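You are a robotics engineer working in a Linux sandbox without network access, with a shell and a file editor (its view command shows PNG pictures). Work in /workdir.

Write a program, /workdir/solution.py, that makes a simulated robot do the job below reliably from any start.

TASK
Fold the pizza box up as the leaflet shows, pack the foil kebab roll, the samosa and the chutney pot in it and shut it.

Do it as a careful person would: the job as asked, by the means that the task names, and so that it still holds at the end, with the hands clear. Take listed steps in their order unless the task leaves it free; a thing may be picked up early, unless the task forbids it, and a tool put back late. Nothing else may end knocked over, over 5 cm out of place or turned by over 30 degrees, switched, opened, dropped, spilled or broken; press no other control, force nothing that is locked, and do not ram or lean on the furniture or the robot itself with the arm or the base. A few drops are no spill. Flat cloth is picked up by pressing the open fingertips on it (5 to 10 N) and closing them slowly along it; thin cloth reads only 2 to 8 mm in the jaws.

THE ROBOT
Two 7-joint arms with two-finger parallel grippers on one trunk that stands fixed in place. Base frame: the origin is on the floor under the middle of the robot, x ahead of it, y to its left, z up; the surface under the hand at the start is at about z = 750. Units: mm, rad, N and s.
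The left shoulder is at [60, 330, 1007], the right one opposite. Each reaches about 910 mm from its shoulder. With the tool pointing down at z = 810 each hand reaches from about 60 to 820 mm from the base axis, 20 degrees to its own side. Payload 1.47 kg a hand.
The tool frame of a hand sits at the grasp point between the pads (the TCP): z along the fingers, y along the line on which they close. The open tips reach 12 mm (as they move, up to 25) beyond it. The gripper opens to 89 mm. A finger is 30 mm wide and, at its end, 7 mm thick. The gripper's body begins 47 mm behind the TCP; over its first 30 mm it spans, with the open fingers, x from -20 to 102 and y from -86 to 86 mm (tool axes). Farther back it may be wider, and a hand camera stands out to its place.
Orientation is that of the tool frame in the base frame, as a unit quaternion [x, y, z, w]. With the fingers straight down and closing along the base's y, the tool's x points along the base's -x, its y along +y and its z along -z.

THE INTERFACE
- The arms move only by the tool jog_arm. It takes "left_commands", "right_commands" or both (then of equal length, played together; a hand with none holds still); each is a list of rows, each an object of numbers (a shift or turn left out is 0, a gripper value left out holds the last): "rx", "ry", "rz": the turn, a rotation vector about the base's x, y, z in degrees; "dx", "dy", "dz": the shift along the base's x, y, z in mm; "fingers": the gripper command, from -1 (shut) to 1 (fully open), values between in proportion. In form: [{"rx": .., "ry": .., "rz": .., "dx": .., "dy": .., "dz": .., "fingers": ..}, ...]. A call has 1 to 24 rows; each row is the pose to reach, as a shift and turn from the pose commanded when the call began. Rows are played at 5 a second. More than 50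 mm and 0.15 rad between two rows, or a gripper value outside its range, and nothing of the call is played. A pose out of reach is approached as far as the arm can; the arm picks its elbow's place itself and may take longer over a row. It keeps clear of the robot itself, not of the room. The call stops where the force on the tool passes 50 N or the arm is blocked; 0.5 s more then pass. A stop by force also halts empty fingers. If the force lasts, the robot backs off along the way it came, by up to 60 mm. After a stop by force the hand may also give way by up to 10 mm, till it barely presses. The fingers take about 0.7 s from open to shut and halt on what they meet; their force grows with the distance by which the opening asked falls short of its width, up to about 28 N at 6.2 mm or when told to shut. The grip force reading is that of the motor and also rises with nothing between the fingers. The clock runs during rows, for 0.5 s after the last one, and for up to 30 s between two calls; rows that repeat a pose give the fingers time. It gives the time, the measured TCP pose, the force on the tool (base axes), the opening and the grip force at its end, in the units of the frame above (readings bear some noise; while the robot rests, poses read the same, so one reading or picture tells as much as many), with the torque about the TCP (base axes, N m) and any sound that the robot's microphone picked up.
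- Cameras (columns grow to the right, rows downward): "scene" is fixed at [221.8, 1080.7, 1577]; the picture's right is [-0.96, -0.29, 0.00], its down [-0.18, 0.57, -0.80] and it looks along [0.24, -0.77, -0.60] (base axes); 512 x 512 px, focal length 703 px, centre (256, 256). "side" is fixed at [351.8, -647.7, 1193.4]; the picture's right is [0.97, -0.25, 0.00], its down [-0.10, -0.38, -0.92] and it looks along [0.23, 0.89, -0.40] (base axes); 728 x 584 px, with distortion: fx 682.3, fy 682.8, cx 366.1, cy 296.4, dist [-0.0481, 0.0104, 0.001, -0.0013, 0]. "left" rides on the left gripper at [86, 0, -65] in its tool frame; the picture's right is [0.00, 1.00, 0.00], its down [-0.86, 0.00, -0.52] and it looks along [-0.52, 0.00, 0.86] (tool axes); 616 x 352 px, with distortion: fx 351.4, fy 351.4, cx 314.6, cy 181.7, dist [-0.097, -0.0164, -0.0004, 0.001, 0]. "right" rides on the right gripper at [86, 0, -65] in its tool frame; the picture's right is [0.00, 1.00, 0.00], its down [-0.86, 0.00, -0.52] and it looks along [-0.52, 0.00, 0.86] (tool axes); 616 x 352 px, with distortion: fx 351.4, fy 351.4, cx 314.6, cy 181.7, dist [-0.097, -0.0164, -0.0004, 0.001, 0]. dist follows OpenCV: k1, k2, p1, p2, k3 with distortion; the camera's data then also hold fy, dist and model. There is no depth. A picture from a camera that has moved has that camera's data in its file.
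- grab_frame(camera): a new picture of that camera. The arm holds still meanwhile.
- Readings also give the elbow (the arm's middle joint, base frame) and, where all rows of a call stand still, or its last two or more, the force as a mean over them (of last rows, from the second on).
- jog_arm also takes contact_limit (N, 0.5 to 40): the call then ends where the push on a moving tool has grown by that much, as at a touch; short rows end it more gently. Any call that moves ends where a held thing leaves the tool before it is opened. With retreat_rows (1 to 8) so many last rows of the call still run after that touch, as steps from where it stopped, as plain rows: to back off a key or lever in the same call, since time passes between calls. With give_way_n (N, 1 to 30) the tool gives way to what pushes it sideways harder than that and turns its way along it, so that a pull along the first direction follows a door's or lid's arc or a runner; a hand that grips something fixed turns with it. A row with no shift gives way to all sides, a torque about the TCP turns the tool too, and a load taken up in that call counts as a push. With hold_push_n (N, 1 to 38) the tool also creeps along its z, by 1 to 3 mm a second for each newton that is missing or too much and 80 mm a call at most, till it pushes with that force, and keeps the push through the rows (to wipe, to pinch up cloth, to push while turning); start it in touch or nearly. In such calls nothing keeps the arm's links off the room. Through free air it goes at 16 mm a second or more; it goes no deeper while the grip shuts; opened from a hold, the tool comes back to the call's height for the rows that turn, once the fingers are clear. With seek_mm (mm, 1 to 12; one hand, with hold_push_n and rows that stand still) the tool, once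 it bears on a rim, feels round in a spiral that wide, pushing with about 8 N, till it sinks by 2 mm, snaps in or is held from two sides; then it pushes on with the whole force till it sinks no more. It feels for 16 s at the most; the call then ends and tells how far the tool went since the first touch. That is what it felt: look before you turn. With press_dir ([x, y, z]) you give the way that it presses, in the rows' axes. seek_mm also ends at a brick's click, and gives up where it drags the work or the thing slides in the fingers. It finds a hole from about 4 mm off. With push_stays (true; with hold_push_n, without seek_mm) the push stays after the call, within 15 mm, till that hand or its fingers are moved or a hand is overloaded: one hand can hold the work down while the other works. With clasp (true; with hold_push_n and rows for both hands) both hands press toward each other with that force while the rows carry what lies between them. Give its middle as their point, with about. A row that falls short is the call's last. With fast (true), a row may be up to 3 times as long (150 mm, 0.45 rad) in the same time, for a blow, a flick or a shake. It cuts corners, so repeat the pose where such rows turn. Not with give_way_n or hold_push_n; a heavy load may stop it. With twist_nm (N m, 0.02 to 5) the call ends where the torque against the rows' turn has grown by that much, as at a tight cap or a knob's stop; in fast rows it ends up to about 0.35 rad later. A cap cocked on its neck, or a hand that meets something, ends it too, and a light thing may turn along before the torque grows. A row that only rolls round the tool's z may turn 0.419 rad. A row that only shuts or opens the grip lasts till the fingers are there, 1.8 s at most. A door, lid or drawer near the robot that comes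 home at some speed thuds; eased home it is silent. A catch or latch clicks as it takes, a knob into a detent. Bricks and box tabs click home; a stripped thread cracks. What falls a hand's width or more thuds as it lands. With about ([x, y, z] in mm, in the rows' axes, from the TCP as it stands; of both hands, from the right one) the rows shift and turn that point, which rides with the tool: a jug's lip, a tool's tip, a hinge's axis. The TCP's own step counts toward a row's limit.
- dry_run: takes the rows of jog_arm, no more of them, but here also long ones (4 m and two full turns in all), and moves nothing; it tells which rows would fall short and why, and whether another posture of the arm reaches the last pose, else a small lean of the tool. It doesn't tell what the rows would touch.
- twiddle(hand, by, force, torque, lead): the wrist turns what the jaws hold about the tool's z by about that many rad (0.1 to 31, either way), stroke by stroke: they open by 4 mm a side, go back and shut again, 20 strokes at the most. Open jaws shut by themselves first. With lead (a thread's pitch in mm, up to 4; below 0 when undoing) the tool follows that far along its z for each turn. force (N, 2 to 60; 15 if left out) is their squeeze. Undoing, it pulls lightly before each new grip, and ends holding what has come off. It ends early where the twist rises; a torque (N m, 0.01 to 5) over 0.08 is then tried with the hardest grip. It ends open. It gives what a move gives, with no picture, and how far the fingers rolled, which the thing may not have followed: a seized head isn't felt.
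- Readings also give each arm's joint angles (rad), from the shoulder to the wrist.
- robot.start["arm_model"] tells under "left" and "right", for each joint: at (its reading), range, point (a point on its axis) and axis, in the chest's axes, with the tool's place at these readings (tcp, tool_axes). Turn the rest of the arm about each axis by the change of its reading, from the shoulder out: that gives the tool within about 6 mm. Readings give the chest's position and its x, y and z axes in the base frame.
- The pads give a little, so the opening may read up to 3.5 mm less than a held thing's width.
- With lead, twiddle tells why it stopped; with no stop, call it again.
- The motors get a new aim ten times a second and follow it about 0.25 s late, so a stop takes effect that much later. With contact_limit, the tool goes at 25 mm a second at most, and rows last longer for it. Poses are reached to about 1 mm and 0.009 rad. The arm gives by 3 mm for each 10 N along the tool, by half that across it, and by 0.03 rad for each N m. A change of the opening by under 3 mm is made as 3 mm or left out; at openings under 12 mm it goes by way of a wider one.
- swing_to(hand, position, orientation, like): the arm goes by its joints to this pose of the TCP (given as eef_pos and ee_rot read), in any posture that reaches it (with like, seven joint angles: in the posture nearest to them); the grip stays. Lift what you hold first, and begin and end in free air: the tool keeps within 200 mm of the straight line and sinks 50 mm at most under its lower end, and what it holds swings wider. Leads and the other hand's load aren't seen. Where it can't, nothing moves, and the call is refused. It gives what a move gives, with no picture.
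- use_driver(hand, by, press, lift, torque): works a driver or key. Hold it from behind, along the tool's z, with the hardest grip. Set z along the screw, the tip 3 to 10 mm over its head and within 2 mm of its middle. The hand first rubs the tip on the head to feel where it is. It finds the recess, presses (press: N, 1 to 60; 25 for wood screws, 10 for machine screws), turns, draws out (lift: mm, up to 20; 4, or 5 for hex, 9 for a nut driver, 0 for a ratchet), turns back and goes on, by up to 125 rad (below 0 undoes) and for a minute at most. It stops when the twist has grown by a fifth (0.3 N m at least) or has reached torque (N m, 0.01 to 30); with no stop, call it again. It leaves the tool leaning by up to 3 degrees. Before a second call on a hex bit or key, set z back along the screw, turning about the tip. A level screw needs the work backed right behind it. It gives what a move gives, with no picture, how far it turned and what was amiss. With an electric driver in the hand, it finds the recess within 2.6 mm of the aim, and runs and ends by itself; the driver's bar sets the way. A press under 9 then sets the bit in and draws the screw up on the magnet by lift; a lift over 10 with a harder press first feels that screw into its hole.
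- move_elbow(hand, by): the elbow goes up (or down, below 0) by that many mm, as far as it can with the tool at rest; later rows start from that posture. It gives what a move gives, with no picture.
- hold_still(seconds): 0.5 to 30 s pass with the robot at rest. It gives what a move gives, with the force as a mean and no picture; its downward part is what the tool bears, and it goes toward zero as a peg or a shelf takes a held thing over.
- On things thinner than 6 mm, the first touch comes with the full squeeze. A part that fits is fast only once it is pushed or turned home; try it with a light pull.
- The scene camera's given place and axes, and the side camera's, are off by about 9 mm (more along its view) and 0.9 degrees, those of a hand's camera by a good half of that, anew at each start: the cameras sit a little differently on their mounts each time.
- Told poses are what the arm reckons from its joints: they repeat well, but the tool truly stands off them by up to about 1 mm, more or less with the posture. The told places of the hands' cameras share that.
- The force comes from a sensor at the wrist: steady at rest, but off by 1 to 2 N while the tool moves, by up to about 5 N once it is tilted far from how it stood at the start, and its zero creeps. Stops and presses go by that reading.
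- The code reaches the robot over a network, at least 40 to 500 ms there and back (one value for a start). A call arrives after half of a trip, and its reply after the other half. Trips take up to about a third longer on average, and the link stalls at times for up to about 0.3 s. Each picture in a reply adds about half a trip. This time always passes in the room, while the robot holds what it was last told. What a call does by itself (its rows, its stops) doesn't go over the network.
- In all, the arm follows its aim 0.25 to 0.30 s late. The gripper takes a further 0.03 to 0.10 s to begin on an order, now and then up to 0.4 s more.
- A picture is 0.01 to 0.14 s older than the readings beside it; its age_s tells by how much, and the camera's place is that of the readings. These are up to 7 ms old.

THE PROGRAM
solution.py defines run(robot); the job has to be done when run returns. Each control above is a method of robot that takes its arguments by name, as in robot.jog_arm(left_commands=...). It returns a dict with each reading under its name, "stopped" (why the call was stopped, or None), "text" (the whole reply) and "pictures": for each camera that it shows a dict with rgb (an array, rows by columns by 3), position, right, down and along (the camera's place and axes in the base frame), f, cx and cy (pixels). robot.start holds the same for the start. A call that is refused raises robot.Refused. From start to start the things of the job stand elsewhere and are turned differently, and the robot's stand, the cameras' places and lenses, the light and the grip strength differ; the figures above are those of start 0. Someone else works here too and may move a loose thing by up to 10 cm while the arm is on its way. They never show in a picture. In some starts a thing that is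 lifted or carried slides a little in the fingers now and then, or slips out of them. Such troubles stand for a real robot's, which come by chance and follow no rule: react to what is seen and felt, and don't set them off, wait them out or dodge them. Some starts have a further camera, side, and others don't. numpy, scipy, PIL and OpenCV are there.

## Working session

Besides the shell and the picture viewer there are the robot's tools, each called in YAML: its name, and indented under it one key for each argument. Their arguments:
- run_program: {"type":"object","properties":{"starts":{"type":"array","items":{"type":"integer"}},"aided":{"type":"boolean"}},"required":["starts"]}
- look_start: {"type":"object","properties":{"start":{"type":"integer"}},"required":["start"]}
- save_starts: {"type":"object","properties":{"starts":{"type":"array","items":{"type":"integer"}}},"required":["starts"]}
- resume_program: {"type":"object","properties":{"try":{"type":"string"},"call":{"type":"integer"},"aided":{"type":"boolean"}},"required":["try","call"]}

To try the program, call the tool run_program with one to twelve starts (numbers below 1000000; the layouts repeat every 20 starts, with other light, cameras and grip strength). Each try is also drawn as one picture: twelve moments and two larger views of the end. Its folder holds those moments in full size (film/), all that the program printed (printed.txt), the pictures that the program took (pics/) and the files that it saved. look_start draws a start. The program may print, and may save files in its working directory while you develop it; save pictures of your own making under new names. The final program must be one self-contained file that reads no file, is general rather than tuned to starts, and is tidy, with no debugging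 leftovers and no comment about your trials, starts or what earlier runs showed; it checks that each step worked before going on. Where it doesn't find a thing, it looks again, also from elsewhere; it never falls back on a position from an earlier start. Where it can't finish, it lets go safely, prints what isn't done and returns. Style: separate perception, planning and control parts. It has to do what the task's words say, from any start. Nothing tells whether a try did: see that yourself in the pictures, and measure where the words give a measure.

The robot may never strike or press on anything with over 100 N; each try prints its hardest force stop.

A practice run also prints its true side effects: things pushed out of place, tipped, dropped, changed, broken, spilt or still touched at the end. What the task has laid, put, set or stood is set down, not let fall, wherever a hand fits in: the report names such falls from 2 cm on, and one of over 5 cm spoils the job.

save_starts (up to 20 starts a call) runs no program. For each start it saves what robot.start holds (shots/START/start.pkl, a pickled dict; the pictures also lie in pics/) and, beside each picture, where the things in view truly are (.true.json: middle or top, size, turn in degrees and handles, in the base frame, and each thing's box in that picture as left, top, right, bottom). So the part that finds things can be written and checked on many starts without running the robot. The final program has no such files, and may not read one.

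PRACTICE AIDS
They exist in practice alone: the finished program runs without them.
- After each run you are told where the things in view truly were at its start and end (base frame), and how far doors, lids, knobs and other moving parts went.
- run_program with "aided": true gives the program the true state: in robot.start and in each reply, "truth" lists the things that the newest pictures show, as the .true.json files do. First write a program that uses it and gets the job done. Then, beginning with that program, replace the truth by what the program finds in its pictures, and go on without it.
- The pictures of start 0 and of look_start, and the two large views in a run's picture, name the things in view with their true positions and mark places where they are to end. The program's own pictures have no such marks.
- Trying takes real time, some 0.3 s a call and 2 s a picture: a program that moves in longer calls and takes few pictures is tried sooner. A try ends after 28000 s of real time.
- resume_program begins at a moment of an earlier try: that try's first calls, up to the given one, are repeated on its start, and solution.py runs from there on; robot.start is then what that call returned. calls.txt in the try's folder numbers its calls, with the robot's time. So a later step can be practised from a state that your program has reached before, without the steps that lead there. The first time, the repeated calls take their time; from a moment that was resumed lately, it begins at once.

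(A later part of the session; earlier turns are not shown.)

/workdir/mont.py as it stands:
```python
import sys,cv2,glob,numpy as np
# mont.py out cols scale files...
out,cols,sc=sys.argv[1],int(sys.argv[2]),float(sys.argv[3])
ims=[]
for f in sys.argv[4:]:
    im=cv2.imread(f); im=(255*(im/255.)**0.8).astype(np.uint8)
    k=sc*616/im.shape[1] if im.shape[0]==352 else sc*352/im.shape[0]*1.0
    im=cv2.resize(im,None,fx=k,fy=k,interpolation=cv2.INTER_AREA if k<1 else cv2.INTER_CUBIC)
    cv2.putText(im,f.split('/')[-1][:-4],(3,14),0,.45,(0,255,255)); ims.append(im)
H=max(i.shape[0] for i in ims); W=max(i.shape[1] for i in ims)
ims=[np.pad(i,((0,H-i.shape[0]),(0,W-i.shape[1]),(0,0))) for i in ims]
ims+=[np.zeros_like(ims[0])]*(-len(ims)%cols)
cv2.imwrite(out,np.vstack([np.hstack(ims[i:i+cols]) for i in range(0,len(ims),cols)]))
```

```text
truly, at the start (base frame, mm): pizza box middle [467.0, 147.0, 751.0], turned 5.0 degrees; foil kebab roll middle [679.0, 23.0, 764.0], turned -110.0 degrees; pizza box inside top [467.0, 149.0, 753.0], turned 5.0 degrees; samosa middle [681.0, 179.0, 764.0], turned -5.0 degrees; chutney pot middle [599.0, -90.0, 764.0], turned -178.0 degrees; toothpick holder middle [379.0, -211.0, 764.0], turned -46.0 degrees; pizza box left back ear middle [338.0, 259.0, 751.0], turned to 0.0 degrees (shut 90.0, open 0.0); holder cap middle [354.0, -234.0, 764.0], turned -49.0 degrees; pizza box left front ear middle [361.0, 15.0, 751.0], turned to 0.0 degrees (shut 90.0, open 0.0); pizza box inner wall middle [484.0, -34.0, 751.0], turned to -0.0 degrees (shut 90.0, open 0.0); pizza box back wall middle [456.0, 270.0, 751.0], turned to 0.0 degrees (shut 90.0, open 0.0); pizza box wall top middle [481.0, -5.0, 751.0], turned to -0.0 degrees (shut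 90.0, open 0.0); pizza box left lid wing middle [337.0, 381.0, 751.0], turned to 0.0 degrees (shut 90.0, open 0.0); pizza box front wall middle [478.0, 25.0, 751.0], turned to -0.0 degrees (shut 90.0, open 0.0); pizza box lid middle [445.0, 388.0, 751.0], turned to 0.0 degrees (shut 90.0, open 0.0); pizza box left side middle [349.0, 137.0, 751.0], turned to 0.0 degrees (shut 90.0, open 0.0)
truly, at the end (base frame, mm): pizza box middle [417.0, -43.0, 751.0], turned 9.0 degrees; foil kebab roll middle [452.0, -18.0, 767.0], turned -82.0 degrees; pizza box inside top [416.0, -41.0, 753.0], turned 9.0 degrees; samosa middle [379.0, 1.0, 767.0], turned -22.0 degrees; chutney pot middle [384.0, -74.0, 767.0], turned 160.0 degrees; holder cap middle [354.0, -234.0, 764.0], turned -49.0 degrees; pizza box wall top middle [430.0, -135.0, 804.0], turned to 93.5 degrees (shut 90.0, open 0.0); toothpick holder middle [379.0, -211.0, 764.0], turned -46.0 degrees; jug lid middle [582.0, -452.0, 970.0], turned 28.0 degrees; pizza box left front ear middle [369.0, -144.0, 778.0], turned to 89.6 degrees (shut 90.0, open 0.0); curry plate middle [396.0, -367.0, 764.0], turned -50.0 degrees; pizza box front wall middle [431.0, -138.0, 778.0], turned to 89.5 degrees (shut 90.0, open 0.0); pizza box inner wall middle [430.0, -131.0, 778.0], turned to 85.7 degrees (shut 90.0, open 0.0); pizza box lid flap middle [429.0, -125.0, 776.0], turned to 98.4 degrees (shut 90.0, open 0.0); pizza box left lid wing middle [330.0, -54.0, 780.0], turned to 88.1 degrees (shut 90.0, open 0.0); pizza box left side middle [326.0, -56.0, 778.0], turned to 89.9 degrees (shut 90.0, open 0.0)
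truly, parts that move: pizza box left back ear turns from 90 (shut) to 0 (open) degrees: 0 at the start, -74.4 to 152.5 on the way, 90 at the end; pizza box left front ear turns from 90 (shut) to 0 (open) degrees: 0 at the start, -74.4 to 150.8 on the way, 89.6 at the end; pizza box inner wall turns from 90 (shut) to 0 (open) degrees: -0 at the start, -0 to 109.3 on the way, 85.7 at the end; pizza box back wall turns from 90 (shut) to 0 (open) degrees: 0 at the start, -0.3 to 90.5 on the way, 90.5 at the end; pizza box wall top turns from 90 (shut) to 0 (open) degrees: -0 at the start, -0 to 97.9 on the way, 93.5 at the end; pizza box left lid wing turns from 90 (shut) to 0 (open) degrees: 0 at the start, 0 to 94.4 on the way, 88.1 at the end; pizza box front wall turns from 90 (shut) to 0 (open) degrees: -0 at the start, -0 to 90.6 on the way, 89.5 at the end; pizza box lid turns from 90 (shut) to 0 (open) degrees: 0 at the start, -1.1 to 91.5 on the way, 91.5 at the end
The box is packed and shut.

start 164: the program ran to its end; ended at 1155 s after 587 calls; force stops 0; side effects: none; picture: runs/141_start164/film.png
truly, at the start (base frame, mm): pizza box middle [477.0, 23.0, 751.0], turned 11.0 degrees; foil kebab roll middle [693.0, 51.0, 764.0], turned -76.0 degrees; pizza box inside top [477.0, 25.0, 753.0], turned 11.0 degrees; samosa middle [680.0, 164.0, 764.0], turned 103.0 degrees; chutney pot middle [665.0, -167.0, 764.0], turned 25.0 degrees; pizza box back wall middle [455.0, 144.0, 751.0], turned to 0.0 degrees (shut 90.0, open 0.0); pizza box lid middle [433.0, 260.0, 751.0], turned to 0.0 degrees (shut 90.0, open 0.0); pizza box left back ear middle [339.0, 122.0, 751.0], turned to 0.0 degrees (shut 90.0, open 0.0); pizza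 box left lid wing middle [326.0, 244.0, 751.0], turned to 0.0 degrees (shut 90.0, open 0.0); pizza box left front ear middle [384.0, -119.0, 751.0], turned to -0.0 degrees (shut 90.0, open 0.0); pizza box wall top middle [506.0, -127.0, 751.0], turned to -0.0 degrees (shut 90.0, open 0.0); pizza box inner wall middle [511.0, -156.0, 751.0], turned to -0.0 degrees (shut 90.0, open 0.0); pizza box right back ear middle [571.0, 165.0, 751.0], turned to 0.0 degrees (shut 90.0, open 0.0); pizza box front wall middle [500.0, -98.0, 751.0], turned to -0.0 degrees (shut 90.0, open 0.0); toothpick holder middle [379.0, -261.0, 764.0], turned -46.0 degrees; pizza box right lid wing middle [538.0, 284.0, 751.0], turned to 0.0 degrees (shut 90.0, open 0.0)
truly, at the end (base frame, mm): pizza box middle [414.0, -43.0, 751.0], turned 9.0 degrees; foil kebab roll middle [449.0, -18.0, 767.0], turned -80.0 degrees; pizza box inside top [414.0, -41.0, 753.0], turned 9.0 degrees; samosa middle [369.0, -10.0, 767.0], turned 159.0 degrees; chutney pot middle [384.0, -71.0, 767.0], turned 6.0 degrees; holder cap middle [354.0, -284.0, 764.0], turned -49.0 degrees; toothpick holder middle [379.0, -261.0, 764.0], turned -46.0 degrees; pizza box wall top middle [429.0, -135.0, 804.0], turned to 93.5 degrees (shut 90.0, open 0.0); pizza box left front ear middle [368.0, -145.0, 778.0], turned to 89.6 degrees (shut 90.0, open 0.0); pizza box front wall middle [430.0, -138.0, 778.0], turned to 89.5 degrees (shut 90.0, open 0.0); pizza box inner wall middle [428.0, -131.0, 778.0], turned to 85.7 degrees (shut 90.0, open 0.0); pizza box lid flap middle [427.0, -124.0, 778.0], turned to 99.6 degrees (shut 90.0, open 0.0); curry plate middle [396.0, -417.0, 764.0], turned -50.0 degrees; jug lid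 middle [582.0, -502.0, 970.0], turned 28.0 degrees; pizza box left lid wing middle [327.0, -55.0, 781.0], turned to 88.0 degrees (shut 90.0, open 0.0); pizza box left side middle [324.0, -57.0, 778.0], turned to 89.9 degrees (shut 90.0, open 0.0)
truly, parts that move: pizza box back wall turns from 90 (shut) to 0 (open) degrees: 0 at the start, -0.3 to 90.5 on the way, 90.5 at the end; pizza box lid turns from 90 (shut) to 0 (open) degrees: 0 at the start, -1.2 to 91.1 on the way, 91.1 at the end; pizza box left back ear turns from 90 (shut) to 0 (open) degrees: 0 at the start, -73.8 to 151.6 on the way, 89.6 at the end; pizza box left lid wing turns from 90 (shut) to 0 (open) degrees: 0 at the start, 0 to 95.1 on the way, 88 at the end; pizza box left front ear turns from 90 (shut) to 0 (open) degrees: -0 at the start, -73.8 to 152.9 on the way, 89.6 at the end; pizza box wall top turns from 90 (shut) to 0 (open) degrees: -0 at the start, -0 to 98 on the way, 93.5 at the end; pizza box inner wall turns from 90 (shut) to 0 (open) degrees: -0 at the start, -0 to 109.5 on the way, 85.7 at the end; pizza box right back ear turns from 90 (shut) to 0 (open) degrees: 0 at the start, -76.8 to 150.2 on the way, 90 at the end
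The box is packed and shut.

start 165: the program ran to its end; ended at 1108 s after 594 calls; force stops 0; side effects: none; picture: runs/141_start165/film.png
truly, at the start (base frame, mm): pizza box middle [582.0, 154.0, 751.0], turned 32.0 degrees; foil kebab roll middle [801.0, 7.0, 764.0], turned -83.0 degrees; pizza box inside top [581.0, 155.0, 753.0], turned 32.0 degrees; samosa middle [788.0, 146.0, 764.0], turned 152.0 degrees; chutney pot middle [665.0, -122.0, 764.0], turned -65.0 degrees; pizza box left back ear middle [416.0, 194.0, 751.0], turned to 0.0 degrees (shut 90.0, open 0.0); pizza box left lid wing middle [359.0, 303.0, 751.0], turned to 0.0 degrees (shut 90.0, open 0.0); pizza box back wall middle [516.0, 258.0, 751.0], turned to 0.0 degrees (shut 90.0, open 0.0); pizza box lid middle [452.0, 358.0, 751.0], turned to 0.0 degrees (shut 90.0, open 0.0); pizza box left side middle [482.0, 91.0, 751.0], turned to 0.0 degrees (shut 90.0, open 0.0); toothpick holder middle [479.0, -211.0, 764.0], turned -46.0 degrees; holder cap middle [454.0, -234.0, 764.0], turned -49.0 degrees; pizza box left front ear middle [547.0, -13.0, 751.0], turned to -0.0 degrees (shut 90.0, open 0.0); pizza box lid flap middle [392.0, 454.0, 751.0], turned to 0.0 degrees (shut 90.0, open 0.0); pizza box right back ear middle [616.0, 321.0, 751.0], turned to 0.0 degrees (shut 90.0, open 0.0); pizza box right lid wing middle [542.0, 418.0, 751.0], turned to 0.0 degrees (shut 90.0, open 0.0)
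truly, at the end (base frame, mm): pizza box middle [522.0, 74.0, 751.0], turned 13.0 degrees; foil kebab roll middle [562.0, 102.0, 767.0], turned -75.0 degrees; pizza box inside top [522.0, 76.0, 753.0], turned 13.0 degrees; samosa middle [485.0, 110.0, 767.0], turned -136.0 degrees; chutney pot middle [492.0, 43.0, 767.0], turned -113.0 degrees; holder cap middle [454.0, -234.0, 764.0], turned -49.0 degrees; toothpick holder middle [479.0, -211.0, 764.0], turned -46.0 degrees; pizza box left back ear middle [441.0, 151.0, 778.0], turned to 90.0 degrees (shut 90.0, open 0.0); curry plate middle [496.0, -367.0, 764.0], turned -50.0 degrees; pizza box back wall middle [501.0, 168.0, 778.0], turned to 90.5 degrees (shut 90.0, open 0.0); jug lid middle [682.0, -452.0, 970.0], turned 28.0 degrees; pizza box right back ear middle [562.0, 179.0, 778.0], turned to 90.0 degrees (shut 90.0, open 0.0); pizza box left front ear middle [482.0, -31.0, 778.0], turned to 89.6 degrees (shut 90.0, open 0.0); pizza box left lid wing middle [436.0, 56.0, 781.0], turned to 88.0 degrees (shut 90.0, open 0.0); pizza box lid middle [521.0, 79.0, 802.0], turned to 91.2 degrees (shut 90.0, open 0.0); pizza box left side middle [433.0, 54.0, 778.0], turned to 89.9 degrees (shut 90.0, open 0.0)
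truly, parts that move: pizza box left back ear turns from 90 (shut) to 0 (open) degrees: 0 at the start, -76.4 to 151.3 on the way, 90 at the end; pizza box left lid wing turns from 90 (shut) to 0 (open) degrees: 0 at the start, -0.9 to 94.8 on the way, 88 at the end; pizza box back wall turns from 90 (shut) to 0 (open) degrees: 0 at the start, -0.1 to 90.5 on the way, 90.5 at the end; pizza box lid turns from 90 (shut) to 0 (open) degrees: 0 at the start, -1.3 to 91.2 on the way, 91.2 at the end; pizza box left side turns from 90 (shut) to 0 (open) degrees: 0 at the start, 0 to 160.4 on the way, 89.9 at the end; pizza box left front ear turns from 90 (shut) to 0 (open) degrees: -0 at the start, -76.4 to 153.1 on the way, 89.6 at the end; pizza box lid flap turns from 90 (shut) to 0 (open) degrees: 0 at the start, 0 to 170.8 on the way, 99.5 at the end; pizza box right back ear turns from 90 (shut) to 0 (open) degrees: 0 at the start, -76.3 to 150.5 on the way, 90 at the end
The box is packed and shut.

start 166: the program ran to its end; ended at 1252 s after 598 calls; force stops 0; side effects: none; picture: runs/141_start166/film.png
truly, at the start (base frame, mm): pizza box middle [527.0, 32.0, 751.0], turned 14.0 degrees; foil kebab roll middle [728.0, 12.0, 764.0], turned -98.0 degrees; pizza box inside top [527.0, 33.0, 753.0], turned 14.0 degrees; samosa middle [704.0, 226.0, 764.0], turned 115.0 degrees; chutney pot middle [712.0, -145.0, 764.0], turned -79.0 degrees; peach saucer middle [595.0, -245.0, 761.0], turned -90.0 degrees; pizza box inner wall middle [570.0, -146.0, 751.0], turned to -0.0 degrees (shut 90.0, open 0.0); jug lid middle [632.0, -452.0, 970.0], turned 28.0 degrees; pizza box wall top middle [563.0, -117.0, 751.0], turned to -0.0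 degrees (shut 90.0, open 0.0); pizza box front wall middle [556.0, -88.0, 751.0], turned to -0.0 degrees (shut 90.0, open 0.0); toothpick holder middle [429.0, -211.0, 764.0], turned -46.0 degrees; holder cap middle [404.0, -234.0, 764.0], turned -49.0 degrees; water jug middle [610.0, -464.0, 859.0], turned 28.0 degrees; pizza box left front ear middle [441.0, -115.0, 751.0], turned to -0.0 degrees (shut 90.0, open 0.0); pizza box right front ear middle [671.0, -60.0, 751.0], turned to -0.0 degrees (shut 90.0, open 0.0); curry plate middle [446.0, -367.0, 764.0], turned -50.0 degrees
truly, at the end (base frame, mm): pizza box middle [474.0, 3.0, 751.0], turned 13.0 degrees; foil kebab roll middle [506.0, 31.0, 767.0], turned -76.0 degrees; pizza box inside top [474.0, 5.0, 753.0], turned 13.0 degrees; samosa middle [427.0, 37.0, 767.0], turned 103.0 degrees; chutney pot middle [446.0, -26.0, 767.0], turned -125.0 degrees; holder cap middle [404.0, -234.0, 764.0], turned -49.0 degrees; toothpick holder middle [429.0, -211.0, 764.0], turned -46.0 degrees; curry plate middle [446.0, -367.0, 764.0], turned -50.0 degrees; pizza box left front ear middle [435.0, -102.0, 778.0], turned to 89.6 degrees (shut 90.0, open 0.0); jug lid middle [632.0, -452.0, 970.0], turned 28.0 degrees; pizza box wall top middle [496.0, -88.0, 804.0], turned to 93.6 degrees (shut 90.0, open 0.0); pizza box front wall middle [497.0, -91.0, 778.0], turned to 89.5 degrees (shut 90.0, open 0.0); pizza box inner wall middle [495.0, -84.0, 778.0], turned to 85.6 degrees (shut 90.0, open 0.0); pizza box lid flap middle [493.0, -77.0, 777.0], turned to 100.3 degrees (shut 90.0, open 0.0); pizza box left side middle [385.0, -18.0, 778.0], turned to 89.9 degrees (shut 90.0, open 0.0); pizza box left lid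 wing middle [388.0, -16.0, 780.0], turned to 88.0 degrees (shut 90.0, open 0.0)
truly, parts that move: pizza box inner wall turns from 90 (shut) to 0 (open) degrees: -0 at the start, -0 to 109.3 on the way, 85.6 at the end; pizza box wall top turns from 90 (shut) to 0 (open) degrees: -0 at the start, -0 to 97.8 on the way, 93.6 at the end; pizza box front wall turns from 90 (shut) to 0 (open) degrees: -0 at the start, -0 to 90.6 on the way, 89.5 at the end; pizza box left front ear turns from 90 (shut) to 0 (open) degrees: -0 at the start, -73.6 to 152.3 on the way, 89.6 at the end; pizza box right front ear turns from 90 (shut) to 0 (open) degrees: -0 at the start, -77.1 to 151.1 on the way, 89.6 at the end; pizza box left lid wing turns from 90 (shut) to 0 (open) degrees: 0 at the start, 0 to 93.4 on the way, 88 at the end; pizza box left back ear turns from 90 (shut) to 0 (open) degrees: 0 at the start, -73.6 to 154.8 on the way, 90 at the end; pizza box lid turns from 90 (shut) to 0 (open) degrees: 0 at the start, -1 to 91.5 on the way, 91.5 at the end
The box is packed and shut.

start 167: the program ran to its end; ended at 1293 s after 637 calls; force stops 0; side effects: none; picture: runs/141_start167/film.png
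truly, at the start (base frame, mm): pizza box middle [552.0, -64.0, 751.0], turned 18.0 degrees; foil kebab roll middle [738.0, -29.0, 764.0], turned -84.0 degrees; pizza box inside top [551.0, -62.0, 753.0], turned 18.0 degrees; samosa middle [740.0, 75.0, 764.0], turned 151.0 degrees; chutney pot middle [747.0, -170.0, 764.0], turned -68.0 degrees; pizza box lid middle [478.0, 166.0, 751.0], turned to 0.0 degrees (shut 90.0, open 0.0); pizza box back wall middle [514.0, 53.0, 751.0], turned to 0.0 degrees (shut 90.0, open 0.0); pizza box left lid wing middle [374.0, 136.0, 751.0], turned to 0.0 degrees (shut 90.0, open 0.0); pizza box left back ear middle [402.0, 17.0, 751.0], turned to 0.0 degrees (shut 90.0, open 0.0); toothpick holder middle [429.0, -311.0, 764.0], turned -46.0 degrees; pizza box left front ear middle [476.0, -217.0, 751.0], turned to -0.0 degrees (shut 90.0, open 0.0); holder cap middle [404.0, -334.0, 764.0], turned -49.0 degrees; pizza box left side middle [439.0, -100.0, 751.0], turned to 0.0 degrees (shut 90.0, open 0.0); pizza box right lid wing middle [580.0, 202.0, 751.0], turned to 0.0 degrees (shut 90.0, open 0.0); pizza box lid flap middle [444.0, 274.0, 751.0], turned to 0.0 degrees (shut 90.0, open 0.0); pizza box right back ear middle [627.0, 89.0, 751.0], turned to 0.0 degrees (shut 90.0, open 0.0)
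truly, at the end (base frame, mm): pizza box middle [463.0, -7.0, 751.0], turned 9.0 degrees; foil kebab roll middle [497.0, 16.0, 767.0], turned -81.0 degrees; pizza box inside top [463.0, -5.0, 753.0], turned 9.0 degrees; samosa middle [426.0, 29.0, 767.0], turned -137.0 degrees; chutney pot middle [431.0, -36.0, 767.0], turned -180.0 degrees; holder cap middle [404.0, -334.0, 764.0], turned -49.0 degrees; toothpick holder middle [429.0, -311.0, 764.0], turned -46.0 degrees; pizza box left front ear middle [416.0, -109.0, 778.0], turned to 89.6 degrees (shut 90.0, open 0.0); pizza box wall top middle [478.0, -99.0, 804.0], turned to 93.5 degrees (shut 90.0, open 0.0); pizza box front wall middle [478.0, -102.0, 778.0], turned to 89.5 degrees (shut 90.0, open 0.0); pizza box inner wall middle [477.0, -95.0, 778.0], turned to 85.7 degrees (shut 90.0, open 0.0); pizza box lid flap middle [476.0, -88.0, 778.0], turned to 100.4 degrees (shut 90.0, open 0.0); curry plate middle [446.0, -467.0, 764.0], turned -50.0 degrees; pizza box left lid wing middle [376.0, -19.0, 781.0], turned to 88.0 degrees (shut 90.0, open 0.0); pizza box left side middle [373.0, -21.0, 778.0], turned to 89.6 degrees (shut 90.0, open 0.0); pizza box left back ear middle [387.0, 76.0, 778.0], turned to 90.0 degrees (shut 90.0, open 0.0)
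truly, parts that move: pizza box lid turns from 90 (shut) to 0 (open) degrees: 0 at the start, -1.7 to 91.1 on the way, 91.1 at the end; pizza box back wall turns from 90 (shut) to 0 (open) degrees: 0 at the start, -0.1 to 90.5 on the way, 90.5 at the end; pizza box left lid wing turns from 90 (shut) to 0 (open) degrees: 0 at the start, 0 to 94.7 on the way, 88 at the end; pizza box left back ear turns from 90 (shut) to 0 (open) degrees: 0 at the start, -73.7 to 153.7 on the way, 90 at the end; pizza box left front ear turns from 90 (shut) to 0 (open) degrees: -0 at the start, -73.7 to 152.6 on the way, 89.6 at the end; pizza box left side turns from 90 (shut) to 0 (open) degrees: 0 at the start, 0 to 159.6 on the way, 89.6 at the end; pizza box right lid wing turns from 90 (shut) to 0 (open) degrees: 0 at the start, 0 to 97 on the way, 88 at the end; pizza box lid flap turns from 90 (shut) to 0 (open) degrees: 0 at the start, 0 to 171.4 on the way, 100.4 at the end
Setback in the step 'pack the samosa': the samosa is not in the fingers
The box is packed and shut.

start 168: the program ran to its end; ended at 995 s after 594 calls; force stops 0; side effects: none; picture: runs/141_start168/film.png
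truly, at the start (base frame, mm): pizza box middle [491.0, -8.0, 751.0], turned -5.0 degrees; foil kebab roll middle [718.0, 53.0, 764.0], turned -102.0 degrees; pizza box inside top [492.0, -6.0, 753.0], turned -5.0 degrees; samosa middle [730.0, 182.0, 764.0], turned -40.0 degrees; chutney pot middle [715.0, -194.0, 764.0], turned 100.0 degrees; pizza box wall top middle [478.0, -161.0, 751.0], turned to -0.0 degrees (shut 90.0, open 0.0); pizza box front wall middle [481.0, -131.0, 751.0], turned to -0.0 degrees (shut 90.0, open 0.0); pizza box inner wall middle [476.0, -190.0, 751.0], turned to -0.0 degrees (shut 90.0, open 0.0); toothpick holder middle [429.0, -261.0, 764.0], turned -46.0 degrees; pizza box left front ear middle [363.0, -120.0, 751.0], turned to -0.0 degrees (shut 90.0, open 0.0); pizza box left back ear middle [384.0, 124.0, 751.0], turned to 0.0 degrees (shut 90.0, open 0.0); holder cap middle [404.0, -284.0, 764.0], turned -49.0 degrees; pizza box back wall middle [502.0, 115.0, 751.0], turned to 0.0 degrees (shut 90.0, open 0.0); pizza box left lid wing middle [405.0, 245.0, 751.0], turned to 0.0 degrees (shut 90.0, open 0.0); pizza box lid middle [512.0, 232.0, 751.0], turned to 0.0 degrees (shut 90.0, open 0.0); pizza box right front ear middle [599.0, -140.0, 751.0], turned to -0.0 degrees (shut 90.0, open 0.0)
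truly, at the end (base frame, mm): pizza box middle [472.0, 4.0, 751.0], turned 13.0 degrees; foil kebab roll middle [506.0, 33.0, 767.0], turned -78.0 degrees; pizza box inside top [472.0, 5.0, 753.0], turned 13.0 degrees; samosa middle [422.0, 44.0, 767.0], turned 40.0 degrees; chutney pot middle [446.0, -27.0, 767.0], turned 23.0 degrees; holder cap middle [404.0, -284.0, 764.0], turned -49.0 degrees; toothpick holder middle [429.0, -261.0, 764.0], turned -46.0 degrees; pizza box left front ear middle [433.0, -101.0, 778.0], turned to 89.6 degrees (shut 90.0, open 0.0); pizza box wall top middle [493.0, -88.0, 804.0], turned to 93.6 degrees (shut 90.0, open 0.0); curry plate middle [446.0, -417.0, 764.0], turned -50.0 degrees; pizza box front wall middle [494.0, -91.0, 778.0], turned to 89.5 degrees (shut 90.0, open 0.0); pizza box inner wall middle [493.0, -84.0, 778.0], turned to 85.6 degrees (shut 90.0, open 0.0); jug lid middle [632.0, -502.0, 970.0], turned 28.0 degrees; pizza box lid flap middle [491.0, -77.0, 777.0], turned to 98.6 degrees (shut 90.0, open 0.0); pizza box left back ear middle [391.0, 80.0, 778.0], turned to 90.0 degrees (shut 90.0, open 0.0); pizza box left side middle [383.0, -17.0, 778.0], turned to 89.9 degrees (shut 90.0, open 0.0)
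truly, parts that move: pizza box wall top turns from 90 (shut) to 0 (open) degrees: -0 at the start, -0 to 98 on the way, 93.6 at the end; pizza box front wall turns from 90 (shut) to 0 (open) degrees: -0 at the start, -0 to 90.6 on the way, 89.5 at the end; pizza box inner wall turns from 90 (shut) to 0 (open) degrees: -0 at the start, -0 to 109.1 on the way, 85.6 at the end; pizza box left front ear turns from 90 (shut) to 0 (open) degrees: -0 at the start, -75.6 to 154.1 on the way, 89.6 at the end; pizza box left back ear turns from 90 (shut) to 0 (open) degrees: 0 at the start, -75.6 to 151.3 on the way, 90 at the end; pizza box back wall turns from 90 (shut) to 0 (open) degrees: 0 at the start, -0.1 to 90.5 on the way, 90.5 at the end; pizza box left lid wing turns from 90 (shut) to 0 (open) degrees: 0 at the start, 0 to 95.1 on the way, 88 at the end; pizza box lid turns from 90 (shut) to 0 (open) degrees: 0 at the start, -1.3 to 91.4 on the way, 91.4 at the end
The box is packed and shut.

start 169: the program ran to its end; ended at 1047 s after 608 calls; force stops 0; side effects: none; picture: runs/141_start169/film.png
truly, at the start (base frame, mm): pizza box middle [553.0, 40.0, 751.0], turned 32.0 degrees; foil kebab roll middle [770.0, 19.0, 764.0], turned -73.0 degrees; pizza box inside top [552.0, 41.0, 753.0], turned 32.0 degrees; samosa middle [772.0, 133.0, 764.0], turned 25.0 degrees; chutney pot middle [761.0, -175.0, 764.0], turned -90.0 degrees; pizza box back wall middle [488.0, 145.0, 751.0], turned to 0.0 degrees (shut 90.0, open 0.0); pizza box left back ear middle [388.0, 82.0, 751.0], turned to 0.0 degrees (shut 90.0, open 0.0); pizza box lid middle [426.0, 245.0, 751.0], turned to 0.0 degrees (shut 90.0, open 0.0); pizza box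 left lid wing middle [332.0, 192.0, 751.0], turned to 0.0 degrees (shut 90.0, open 0.0); pizza box right back ear middle [589.0, 206.0, 751.0], turned to 0.0 degrees (shut 90.0, open 0.0); pizza box right lid wing middle [516.0, 305.0, 751.0], turned to 0.0 degrees (shut 90.0, open 0.0); pizza box left side middle [452.0, -22.0, 751.0], turned to 0.0 degrees (shut 90.0, open 0.0); pizza box lid flap middle [367.0, 342.0, 751.0], turned to 0.0 degrees (shut 90.0, open 0.0); pizza box right side middle [653.0, 102.0, 751.0], turned to -0.0 degrees (shut 90.0, open 0.0); toothpick holder middle [479.0, -311.0, 764.0], turned -46.0 degrees; holder cap middle [454.0, -334.0, 764.0], turned -49.0 degrees
truly, at the end (base frame, mm): pizza box middle [534.0, 96.0, 751.0], turned 22.0 degrees; foil kebab roll middle [562.0, 128.0, 767.0], turned -67.0 degrees; pizza box inside top [533.0, 97.0, 753.0], turned 22.0 degrees; samosa middle [479.0, 121.0, 767.0], turned 112.0 degrees; chutney pot middle [511.0, 62.0, 767.0], turned -98.0 degrees; holder cap middle [454.0, -334.0, 764.0], turned -49.0 degrees; toothpick holder middle [479.0, -311.0, 764.0], turned -46.0 degrees; pizza box left back ear middle [441.0, 159.0, 778.0], turned to 90.0 degrees (shut 90.0, open 0.0); pizza box back wall middle [498.0, 185.0, 778.0], turned to 90.5 degrees (shut 90.0, open 0.0); pizza box right back ear middle [557.0, 206.0, 778.0], turned to 90.0 degrees (shut 90.0, open 0.0); curry plate middle [496.0, -467.0, 764.0], turned -50.0 degrees; pizza box lid middle [532.0, 100.0, 802.0], turned to 91.4 degrees (shut 90.0, open 0.0); pizza box left lid wing middle [452.0, 65.0, 781.0], turned to 88.0 degrees (shut 90.0, open 0.0); pizza box left side middle [449.0, 61.0, 778.0], turned to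 89.9 degrees (shut 90.0, open 0.0); pizza box left front ear middle [511.0, -14.0, 778.0], turned to 89.6 degrees (shut 90.0, open 0.0)
truly, parts that move: pizza box back wall turns from 90 (shut) to 0 (open) degrees: 0 at the start, -0.3 to 90.5 on the way, 90.5 at the end; pizza box left back ear turns from 90 (shut) to 0 (open) degrees: 0 at the start, -73.1 to 152.3 on the way, 90 at the end; pizza box lid turns from 90 (shut) to 0 (open) degrees: 0 at the start, -1.2 to 91.4 on the way, 91.4 at the end; pizza box left lid wing turns from 90 (shut) to 0 (open) degrees: 0 at the start, -1.3 to 94.6 on the way, 88 at the end; pizza box right back ear turns from 90 (shut) to 0 (open) degrees: 0 at the start, -75.3 to 150.2 on the way, 90 at the end; pizza box right lid wing turns from 90 (shut) to 0 (open) degrees: 0 at the start, 0 to 96 on the way, 88 at the end; pizza box left side turns from 90 (shut) to 0 (open) degrees: 0 at the start, 0 to 159.4 on the way, 89.9 at the end; pizza box lid flap turns from 90 (shut) to 0 (open) degrees: 0 at the start, 0 to 171 on the way, 99.3 at the end
The box is packed and shut.

start 170: the program ran to its end; ended at 977 s after 592 calls; force stops 0; side effects: none; picture: runs/141_start170/film.png
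truly, at the start (base frame, mm): pizza box middle [530.0, 84.0, 751.0], turned 1.0 degrees; foil kebab roll middle [787.0, 88.0, 764.0], turned -109.0 degrees; pizza box inside top [530.0, 86.0, 753.0], turned 1.0 degrees; samosa middle [753.0, 244.0, 764.0], turned 109.0 degrees; chutney pot middle [777.0, -84.0, 764.0], turned -47.0 degrees; pizza box left back ear middle [410.0, 204.0, 751.0], turned to 0.0 degrees (shut 90.0, open 0.0); pizza box back wall middle [528.0, 207.0, 751.0], turned to 0.0 degrees (shut 90.0, open 0.0); pizza box left lid wing middle [418.0, 327.0, 751.0], turned to 0.0 degrees (shut 90.0, open 0.0); pizza box lid middle [526.0, 325.0, 751.0], turned to 0.0 degrees (shut 90.0, open 0.0); pizza box left side middle [412.0, 82.0, 751.0], turned to 0.0 degrees (shut 90.0, open 0.0); holder cap middle [454.0, -234.0, 764.0], turned -49.0 degrees; toothpick holder middle [479.0, -211.0, 764.0], turned -46.0 degrees; pizza box left front ear middle [415.0, -41.0, 751.0], turned to -0.0 degrees (shut 90.0, open 0.0); pizza box right back ear middle [646.0, 209.0, 751.0], turned to 0.0 degrees (shut 90.0, open 0.0); pizza box right lid wing middle [634.0, 331.0, 751.0], turned to 0.0 degrees (shut 90.0, open 0.0); pizza box lid flap middle [524.0, 439.0, 751.0], turned to 0.0 degrees (shut 90.0, open 0.0)
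truly, at the end (base frame, mm): pizza box middle [522.0, 71.0, 751.0], turned 13.0 degrees; foil kebab roll middle [556.0, 104.0, 767.0], turned -77.0 degrees; pizza box inside top [522.0, 73.0, 753.0], turned 13.0 degrees; samosa middle [481.0, 103.0, 767.0], turned -137.0 degrees; chutney pot middle [496.0, 44.0, 767.0], turned -154.0 degrees; holder cap middle [454.0, -234.0, 764.0], turned -49.0 degrees; toothpick holder middle [479.0, -211.0, 764.0], turned -46.0 degrees; pizza box left back ear middle [441.0, 148.0, 778.0], turned to 90.0 degrees (shut 90.0, open 0.0); curry plate middle [496.0, -367.0, 764.0], turned -50.0 degrees; pizza box back wall middle [500.0, 165.0, 778.0], turned to 90.5 degrees (shut 90.0, open 0.0); jug lid middle [682.0, -452.0, 970.0], turned 28.0 degrees; pizza box right back ear middle [562.0, 176.0, 778.0], turned to 90.0 degrees (shut 90.0, open 0.0); pizza box left front ear middle [483.0, -34.0, 778.0], turned to 89.6 degrees (shut 90.0, open 0.0); pizza box left lid wing middle [436.0, 53.0, 781.0], turned to 88.0 degrees (shut 90.0, open 0.0); pizza box lid middle [521.0, 75.0, 802.0], turned to 91.4 degrees (shut 90.0, open 0.0); pizza box left side middle [433.0, 50.0, 778.0], turned to 89.9 degrees (shut 90.0, open 0.0)
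truly, parts that move: pizza box left back ear turns from 90 (shut) to 0 (open) degrees: 0 at the start, -74.7 to 151.9 on the way, 90 at the end; pizza box back wall turns from 90 (shut) to 0 (open) degrees: 0 at the start, -0.4 to 90.5 on the way, 90.5 at the end; pizza box left lid wing turns from 90 (shut) to 0 (open) degrees: 0 at the start, -0.4 to 95 on the way, 88 at the end; pizza box lid turns from 90 (shut) to 0 (open) degrees: 0 at the start, -1.3 to 91.4 on the way, 91.4 at the end; pizza box left side turns from 90 (shut) to 0 (open) degrees: 0 at the start, 0 to 159.9 on the way, 89.9 at the end; pizza box left front ear turns from 90 (shut) to 0 (open) degrees: -0 at the start, -74.7 to 154.3 on the way, 89.6 at the end; pizza box right back ear turns from 90 (shut) to 0 (open) degrees: 0 at the start, -76.2 to 150.2 on the way, 90 at the end; pizza box right lid wing turns from 90 (shut) to 0 (open) degrees: 0 at the start, 0 to 95.7 on the way, 88 at the end
The box is packed and shut.

start 171: the program ran to its end; ended at 1089 s after 606 calls; force stops 0; side effects: none; picture: runs/141_start171/film.png
truly, at the start (base frame, mm): pizza box middle [419.0, 198.0, 751.0], turned 11.0 degrees; foil kebab roll middle [636.0, 44.0, 764.0], turned 90.0 degrees; pizza box inside top [419.0, 200.0, 753.0], turned 11.0 degrees; samosa middle [635.0, 177.0, 764.0], turned -11.0 degrees; chutney pot middle [596.0, -63.0, 764.0], turned -40.0 degrees; pizza box back wall middle [395.0, 319.0, 751.0], turned to 0.0 degrees (shut 90.0, open 0.0); pizza box right back ear middle [511.0, 342.0, 751.0], turned to 0.0 degrees (shut 90.0, open 0.0); pizza box right side middle [535.0, 221.0, 751.0], turned to -0.0 degrees (shut 90.0, open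 0.0); pizza box lid middle [372.0, 435.0, 751.0], turned to 0.0 degrees (shut 90.0, open 0.0); pizza box right lid wing middle [477.0, 459.0, 751.0], turned to 0.0 degrees (shut 90.0, open 0.0); pizza box left back ear middle [280.0, 295.0, 751.0], turned to 0.0 degrees (shut 90.0, open 0.0); tumbler middle [580.0, 495.0, 796.0], turned -90.0 degrees; toothpick holder middle [329.0, -161.0, 764.0], turned -46.0 degrees; pizza box left side middle [304.0, 175.0, 751.0], turned to 0.0 degrees (shut 90.0, open 0.0); pizza box inner wall middle [456.0, 19.0, 751.0], turned to -0.0 degrees (shut 90.0, open 0.0); pizza box left lid wing middle [265.0, 417.0, 751.0], turned to 0.0 degrees (shut 90.0, open 0.0)
truly, at the end (base frame, mm): pizza box middle [422.0, 0.0, 751.0], turned 26.0 degrees; foil kebab roll middle [449.0, 34.0, 767.0], turned 116.0 degrees; pizza box inside top [421.0, 1.0, 753.0], turned 26.0 degrees; samosa middle [372.0, 31.0, 767.0], turned -4.0 degrees; chutney pot middle [402.0, -35.0, 767.0], turned -105.0 degrees; jug lid middle [532.0, -402.0, 970.0], turned 28.0 degrees; curry plate middle [346.0, -317.0, 764.0], turned -50.0 degrees; water jug middle [510.0, -414.0, 859.0], turned 28.0 degrees; holder cap middle [305.0, -184.0, 764.0], turned -49.0 degrees; toothpick holder middle [329.0, -161.0, 764.0], turned -46.0 degrees; pizza box left front ear middle [406.0, -111.0, 778.0], turned to 89.6 degrees (shut 90.0, open 0.0); pizza box wall top middle [463.0, -84.0, 804.0], turned to 93.6 degrees (shut 90.0, open 0.0); peach saucer middle [495.0, -195.0, 761.0], turned -90.0 degrees; pizza box front wall middle [464.0, -87.0, 778.0], turned to 89.5 degrees (shut 90.0, open 0.0); pizza box inner wall middle [461.0, -81.0, 778.0], turned to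 85.6 degrees (shut 90.0, open 0.0); pizza box left lid wing middle [342.0, -37.0, 781.0], turned to 88.0 degrees (shut 90.0, open 0.0)
truly, parts that move: pizza box back wall turns from 90 (shut) to 0 (open) degrees: 0 at the start, -0.2 to 90.5 on the way, 90.5 at the end; pizza box right back ear turns from 90 (shut) to 0 (open) degrees: 0 at the start, -77.1 to 151.2 on the way, 90 at the end; pizza box right side turns from 90 (shut) to 0 (open) degrees: -0 at the start, -0 to 160.6 on the way, 89.9 at the end; pizza box lid turns from 90 (shut) to 0 (open) degrees: 0 at the start, -1.5 to 91.2 on the way, 91.2 at the end; pizza box right lid wing turns from 90 (shut) to 0 (open) degrees: 0 at the start, 0 to 94.8 on the way, 88 at the end; pizza box left back ear turns from 90 (shut) to 0 (open) degrees: 0 at the start, -75.5 to 153.3 on the way, 90 at the end; pizza box left side turns from 90 (shut) to 0 (open) degrees: 0 at the start, 0 to 160.1 on the way, 89.9 at the end; pizza box inner wall turns from 90 (shut) to 0 (open) degrees: -0 at the start, -0 to 108.7 on the way, 85.6 at the end
The box is packed and shut.
```

```bash
cd /workdir && ls runs/141_start167/ runs/141_start167/film | head -40; cat runs/141_start167/printed.txt; for s in $(seq 160 171); do echo -n "$s: "; grep -c -i "slip\|left the\|thud\|stopped" runs/141_start$s/calls.txt; done; head -5 runs/141_start167/calls.txt
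```

```text
runs/141_start167/:
calls.txt
film
film.png
pics
printed.txt
solution.py

runs/141_start167/film:
00_0s.png
01_42s.png
02_89s.png
03_128s.png
04_211s.png
05_294s.png
06_462s.png
07_634s.png
08_787s.png
09_924s.png
10_1146s.png
11_1293s.png
Setback in the step 'pack the samosa': the samosa is not in the fingers
The box is packed and shut.
160: 0
161: 0
162: 0
163: 0
164: 0
165: 0
166: 0
167: 0
168: 0
169: 0
170: 0
171: 0
1 0.2 s grab_frame
2 0.8 s grab_frame
3 2.7 s jog_arm
4 9.5 s swing_to
5 11.1 s swing_to
```

View /workdir/runs/141_start167/film.png

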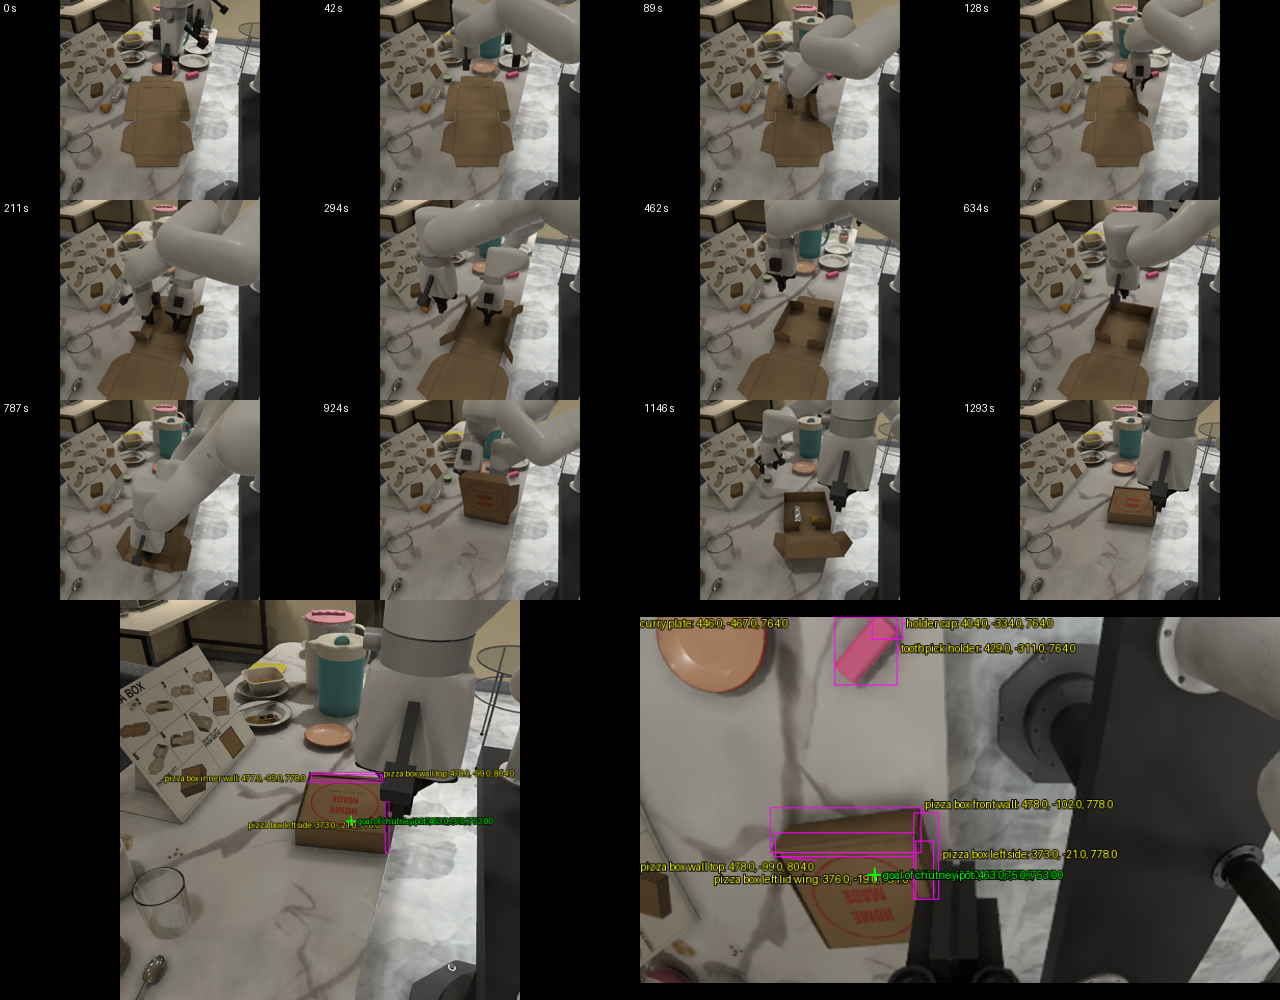

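```bash
cd /workdir && python3 mont.py end141.png 4 0.75 $(for s in $(seq 160 171); do ls runs/141_start$s/film/11_*; done); ls runs/141_start167/pics | grep png | tr '\n' ' '; awk '$2>1000 && $2<1160' runs/141_start167/calls.txt | tr '\n' ';'
```

```text
000_left.png 000_right.png 000_scene.png 000_side.png 001_left.png 002_right.png 007_left.png 008_right.png 012_left.png 014_right.png 018_left.png 019_right.png 026_right.png 034_right.png 071_right.png 077_left.png 090_left.png 095_left.png 102_left.png 136_left.png 141_left.png 151_left.png 153_left.png 163_left.png 168_left.png 174_left.png 185_left.png 187_left.png 199_left.png 206_right.png 212_right.png 223_right.png 225_right.png 236_right.png 242_left.png 251_left.png 254_left.png 263_left.png 268_right.png 273_right.png 359_right.png 364_left.png 374_left.png 379_left.png 384_left.png 406_left.png 412_left.png 418_left.png 447_left.png 453_left.png 460_left.png 482_left.png 488_left.png 493_left.png 507_left.png 511_left.png 521_left.png 525_right.png 527_right.png 536_left.png 552_left.png 554_left.png 557_left.png 571_left.png 572_right.png 575_left.png 576_right.png 579_left.png 580_right.png 584_left.png 586_left.png 596_right.png 611_left.png 614_right.png 616_right.png 626_left.png 642_left.png 644_left.png 655_left.png 660_left.png 661_right.png 666_left.png 667_right.png 669_left.png 670_right.png 672_left.png 673_right.png 681_left.png 697_left.png 483 1000.3 s jog_arm;484 1001.5 s jog_arm;485 1002.6 s jog_arm;486 1003.8 s jog_arm;487 1004.9 s jog_arm;488 1006.1 s jog_arm;489 1007.5 s jog_arm;490 1009.2 s jog_arm;491 1010.8 s jog_arm;492 1012.0 s jog_arm;493 1013.5 s jog_arm;494 1017.0 s swing_to;495 1019.9 s swing_to;496 1020.4 s grab_frame;497 1025.0 s swing_to;498 1025.4 s grab_frame;499 1027.9 s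 jog_arm;500 1028.4 s grab_frame;501 1030.5 s jog_arm;502 1033.4 s jog_arm;503 1034.8 s jog_arm;504 1036.2 s jog_arm;505 1037.7 s jog_arm;506 1039.1 s hold_still;507 1040.7 s jog_arm;508 1042.1 s jog_arm;509 1043.8 s jog_arm;510 1049.1 s swing_to;511 1050.7 s jog_arm;512 1053.5 s swing_to;513 1059.0 s swing_to;514 1059.4 s grab_frame;515 1060.0 s grab_frame;516 1063.7 s swing_to;517 1068.5 s swing_to;518 1069.0 s grab_frame;519 1069.5 s grab_frame;520 1072.2 s swing_to;521 1074.6 s swing_to;522 1075.0 s grab_frame;523 1075.5 s grab_frame;524 1081.3 s swing_to;525 1087.1 s swing_to;526 1087.4 s grab_frame;527 1089.8 s jog_arm;528 1090.3 s grab_frame;529 1092.5 s jog_arm;530 1095.4 s jog_arm;531 1096.8 s jog_arm;532 1098.9 s jog_arm;533 1100.0 s jog_arm;534 1101.6 s jog_arm;535 1103.2 s jog_arm;536 1105.6 s jog_arm;537 1108.6 s jog_arm;538 1108.9 s grab_frame;539 1112.5 s jog_arm;540 1113.7 s jog_arm;541 1114.9 s jog_arm;542 1116.1 s jog_arm;543 1117.2 s jog_arm;544 1118.3 s jog_arm;545 1119.5 s jog_arm;546 1120.7 s jog_arm;547 1122.0 s jog_arm;548 1123.8 s jog_arm;549 1125.3 s jog_arm;550 1126.4 s jog_arm;551 1128.0 s jog_arm;552 1130.0 s swing_to;553 1130.4 s grab_frame;554 1134.5 s swing_to;555 1139.4 s swing_to;556 1139.8 s grab_frame;557 1143.1 s jog_arm;558 1143.5 s grab_frame;559 1146.4 s jog_arm;560 1149.3 s jog_arm;561 1150.7 s jog_arm;562 1152.2 s jog_arm;563 1153.8 s jog_arm;564 1155.3 s jog_arm;565 1157.8 s jog_arm;
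```

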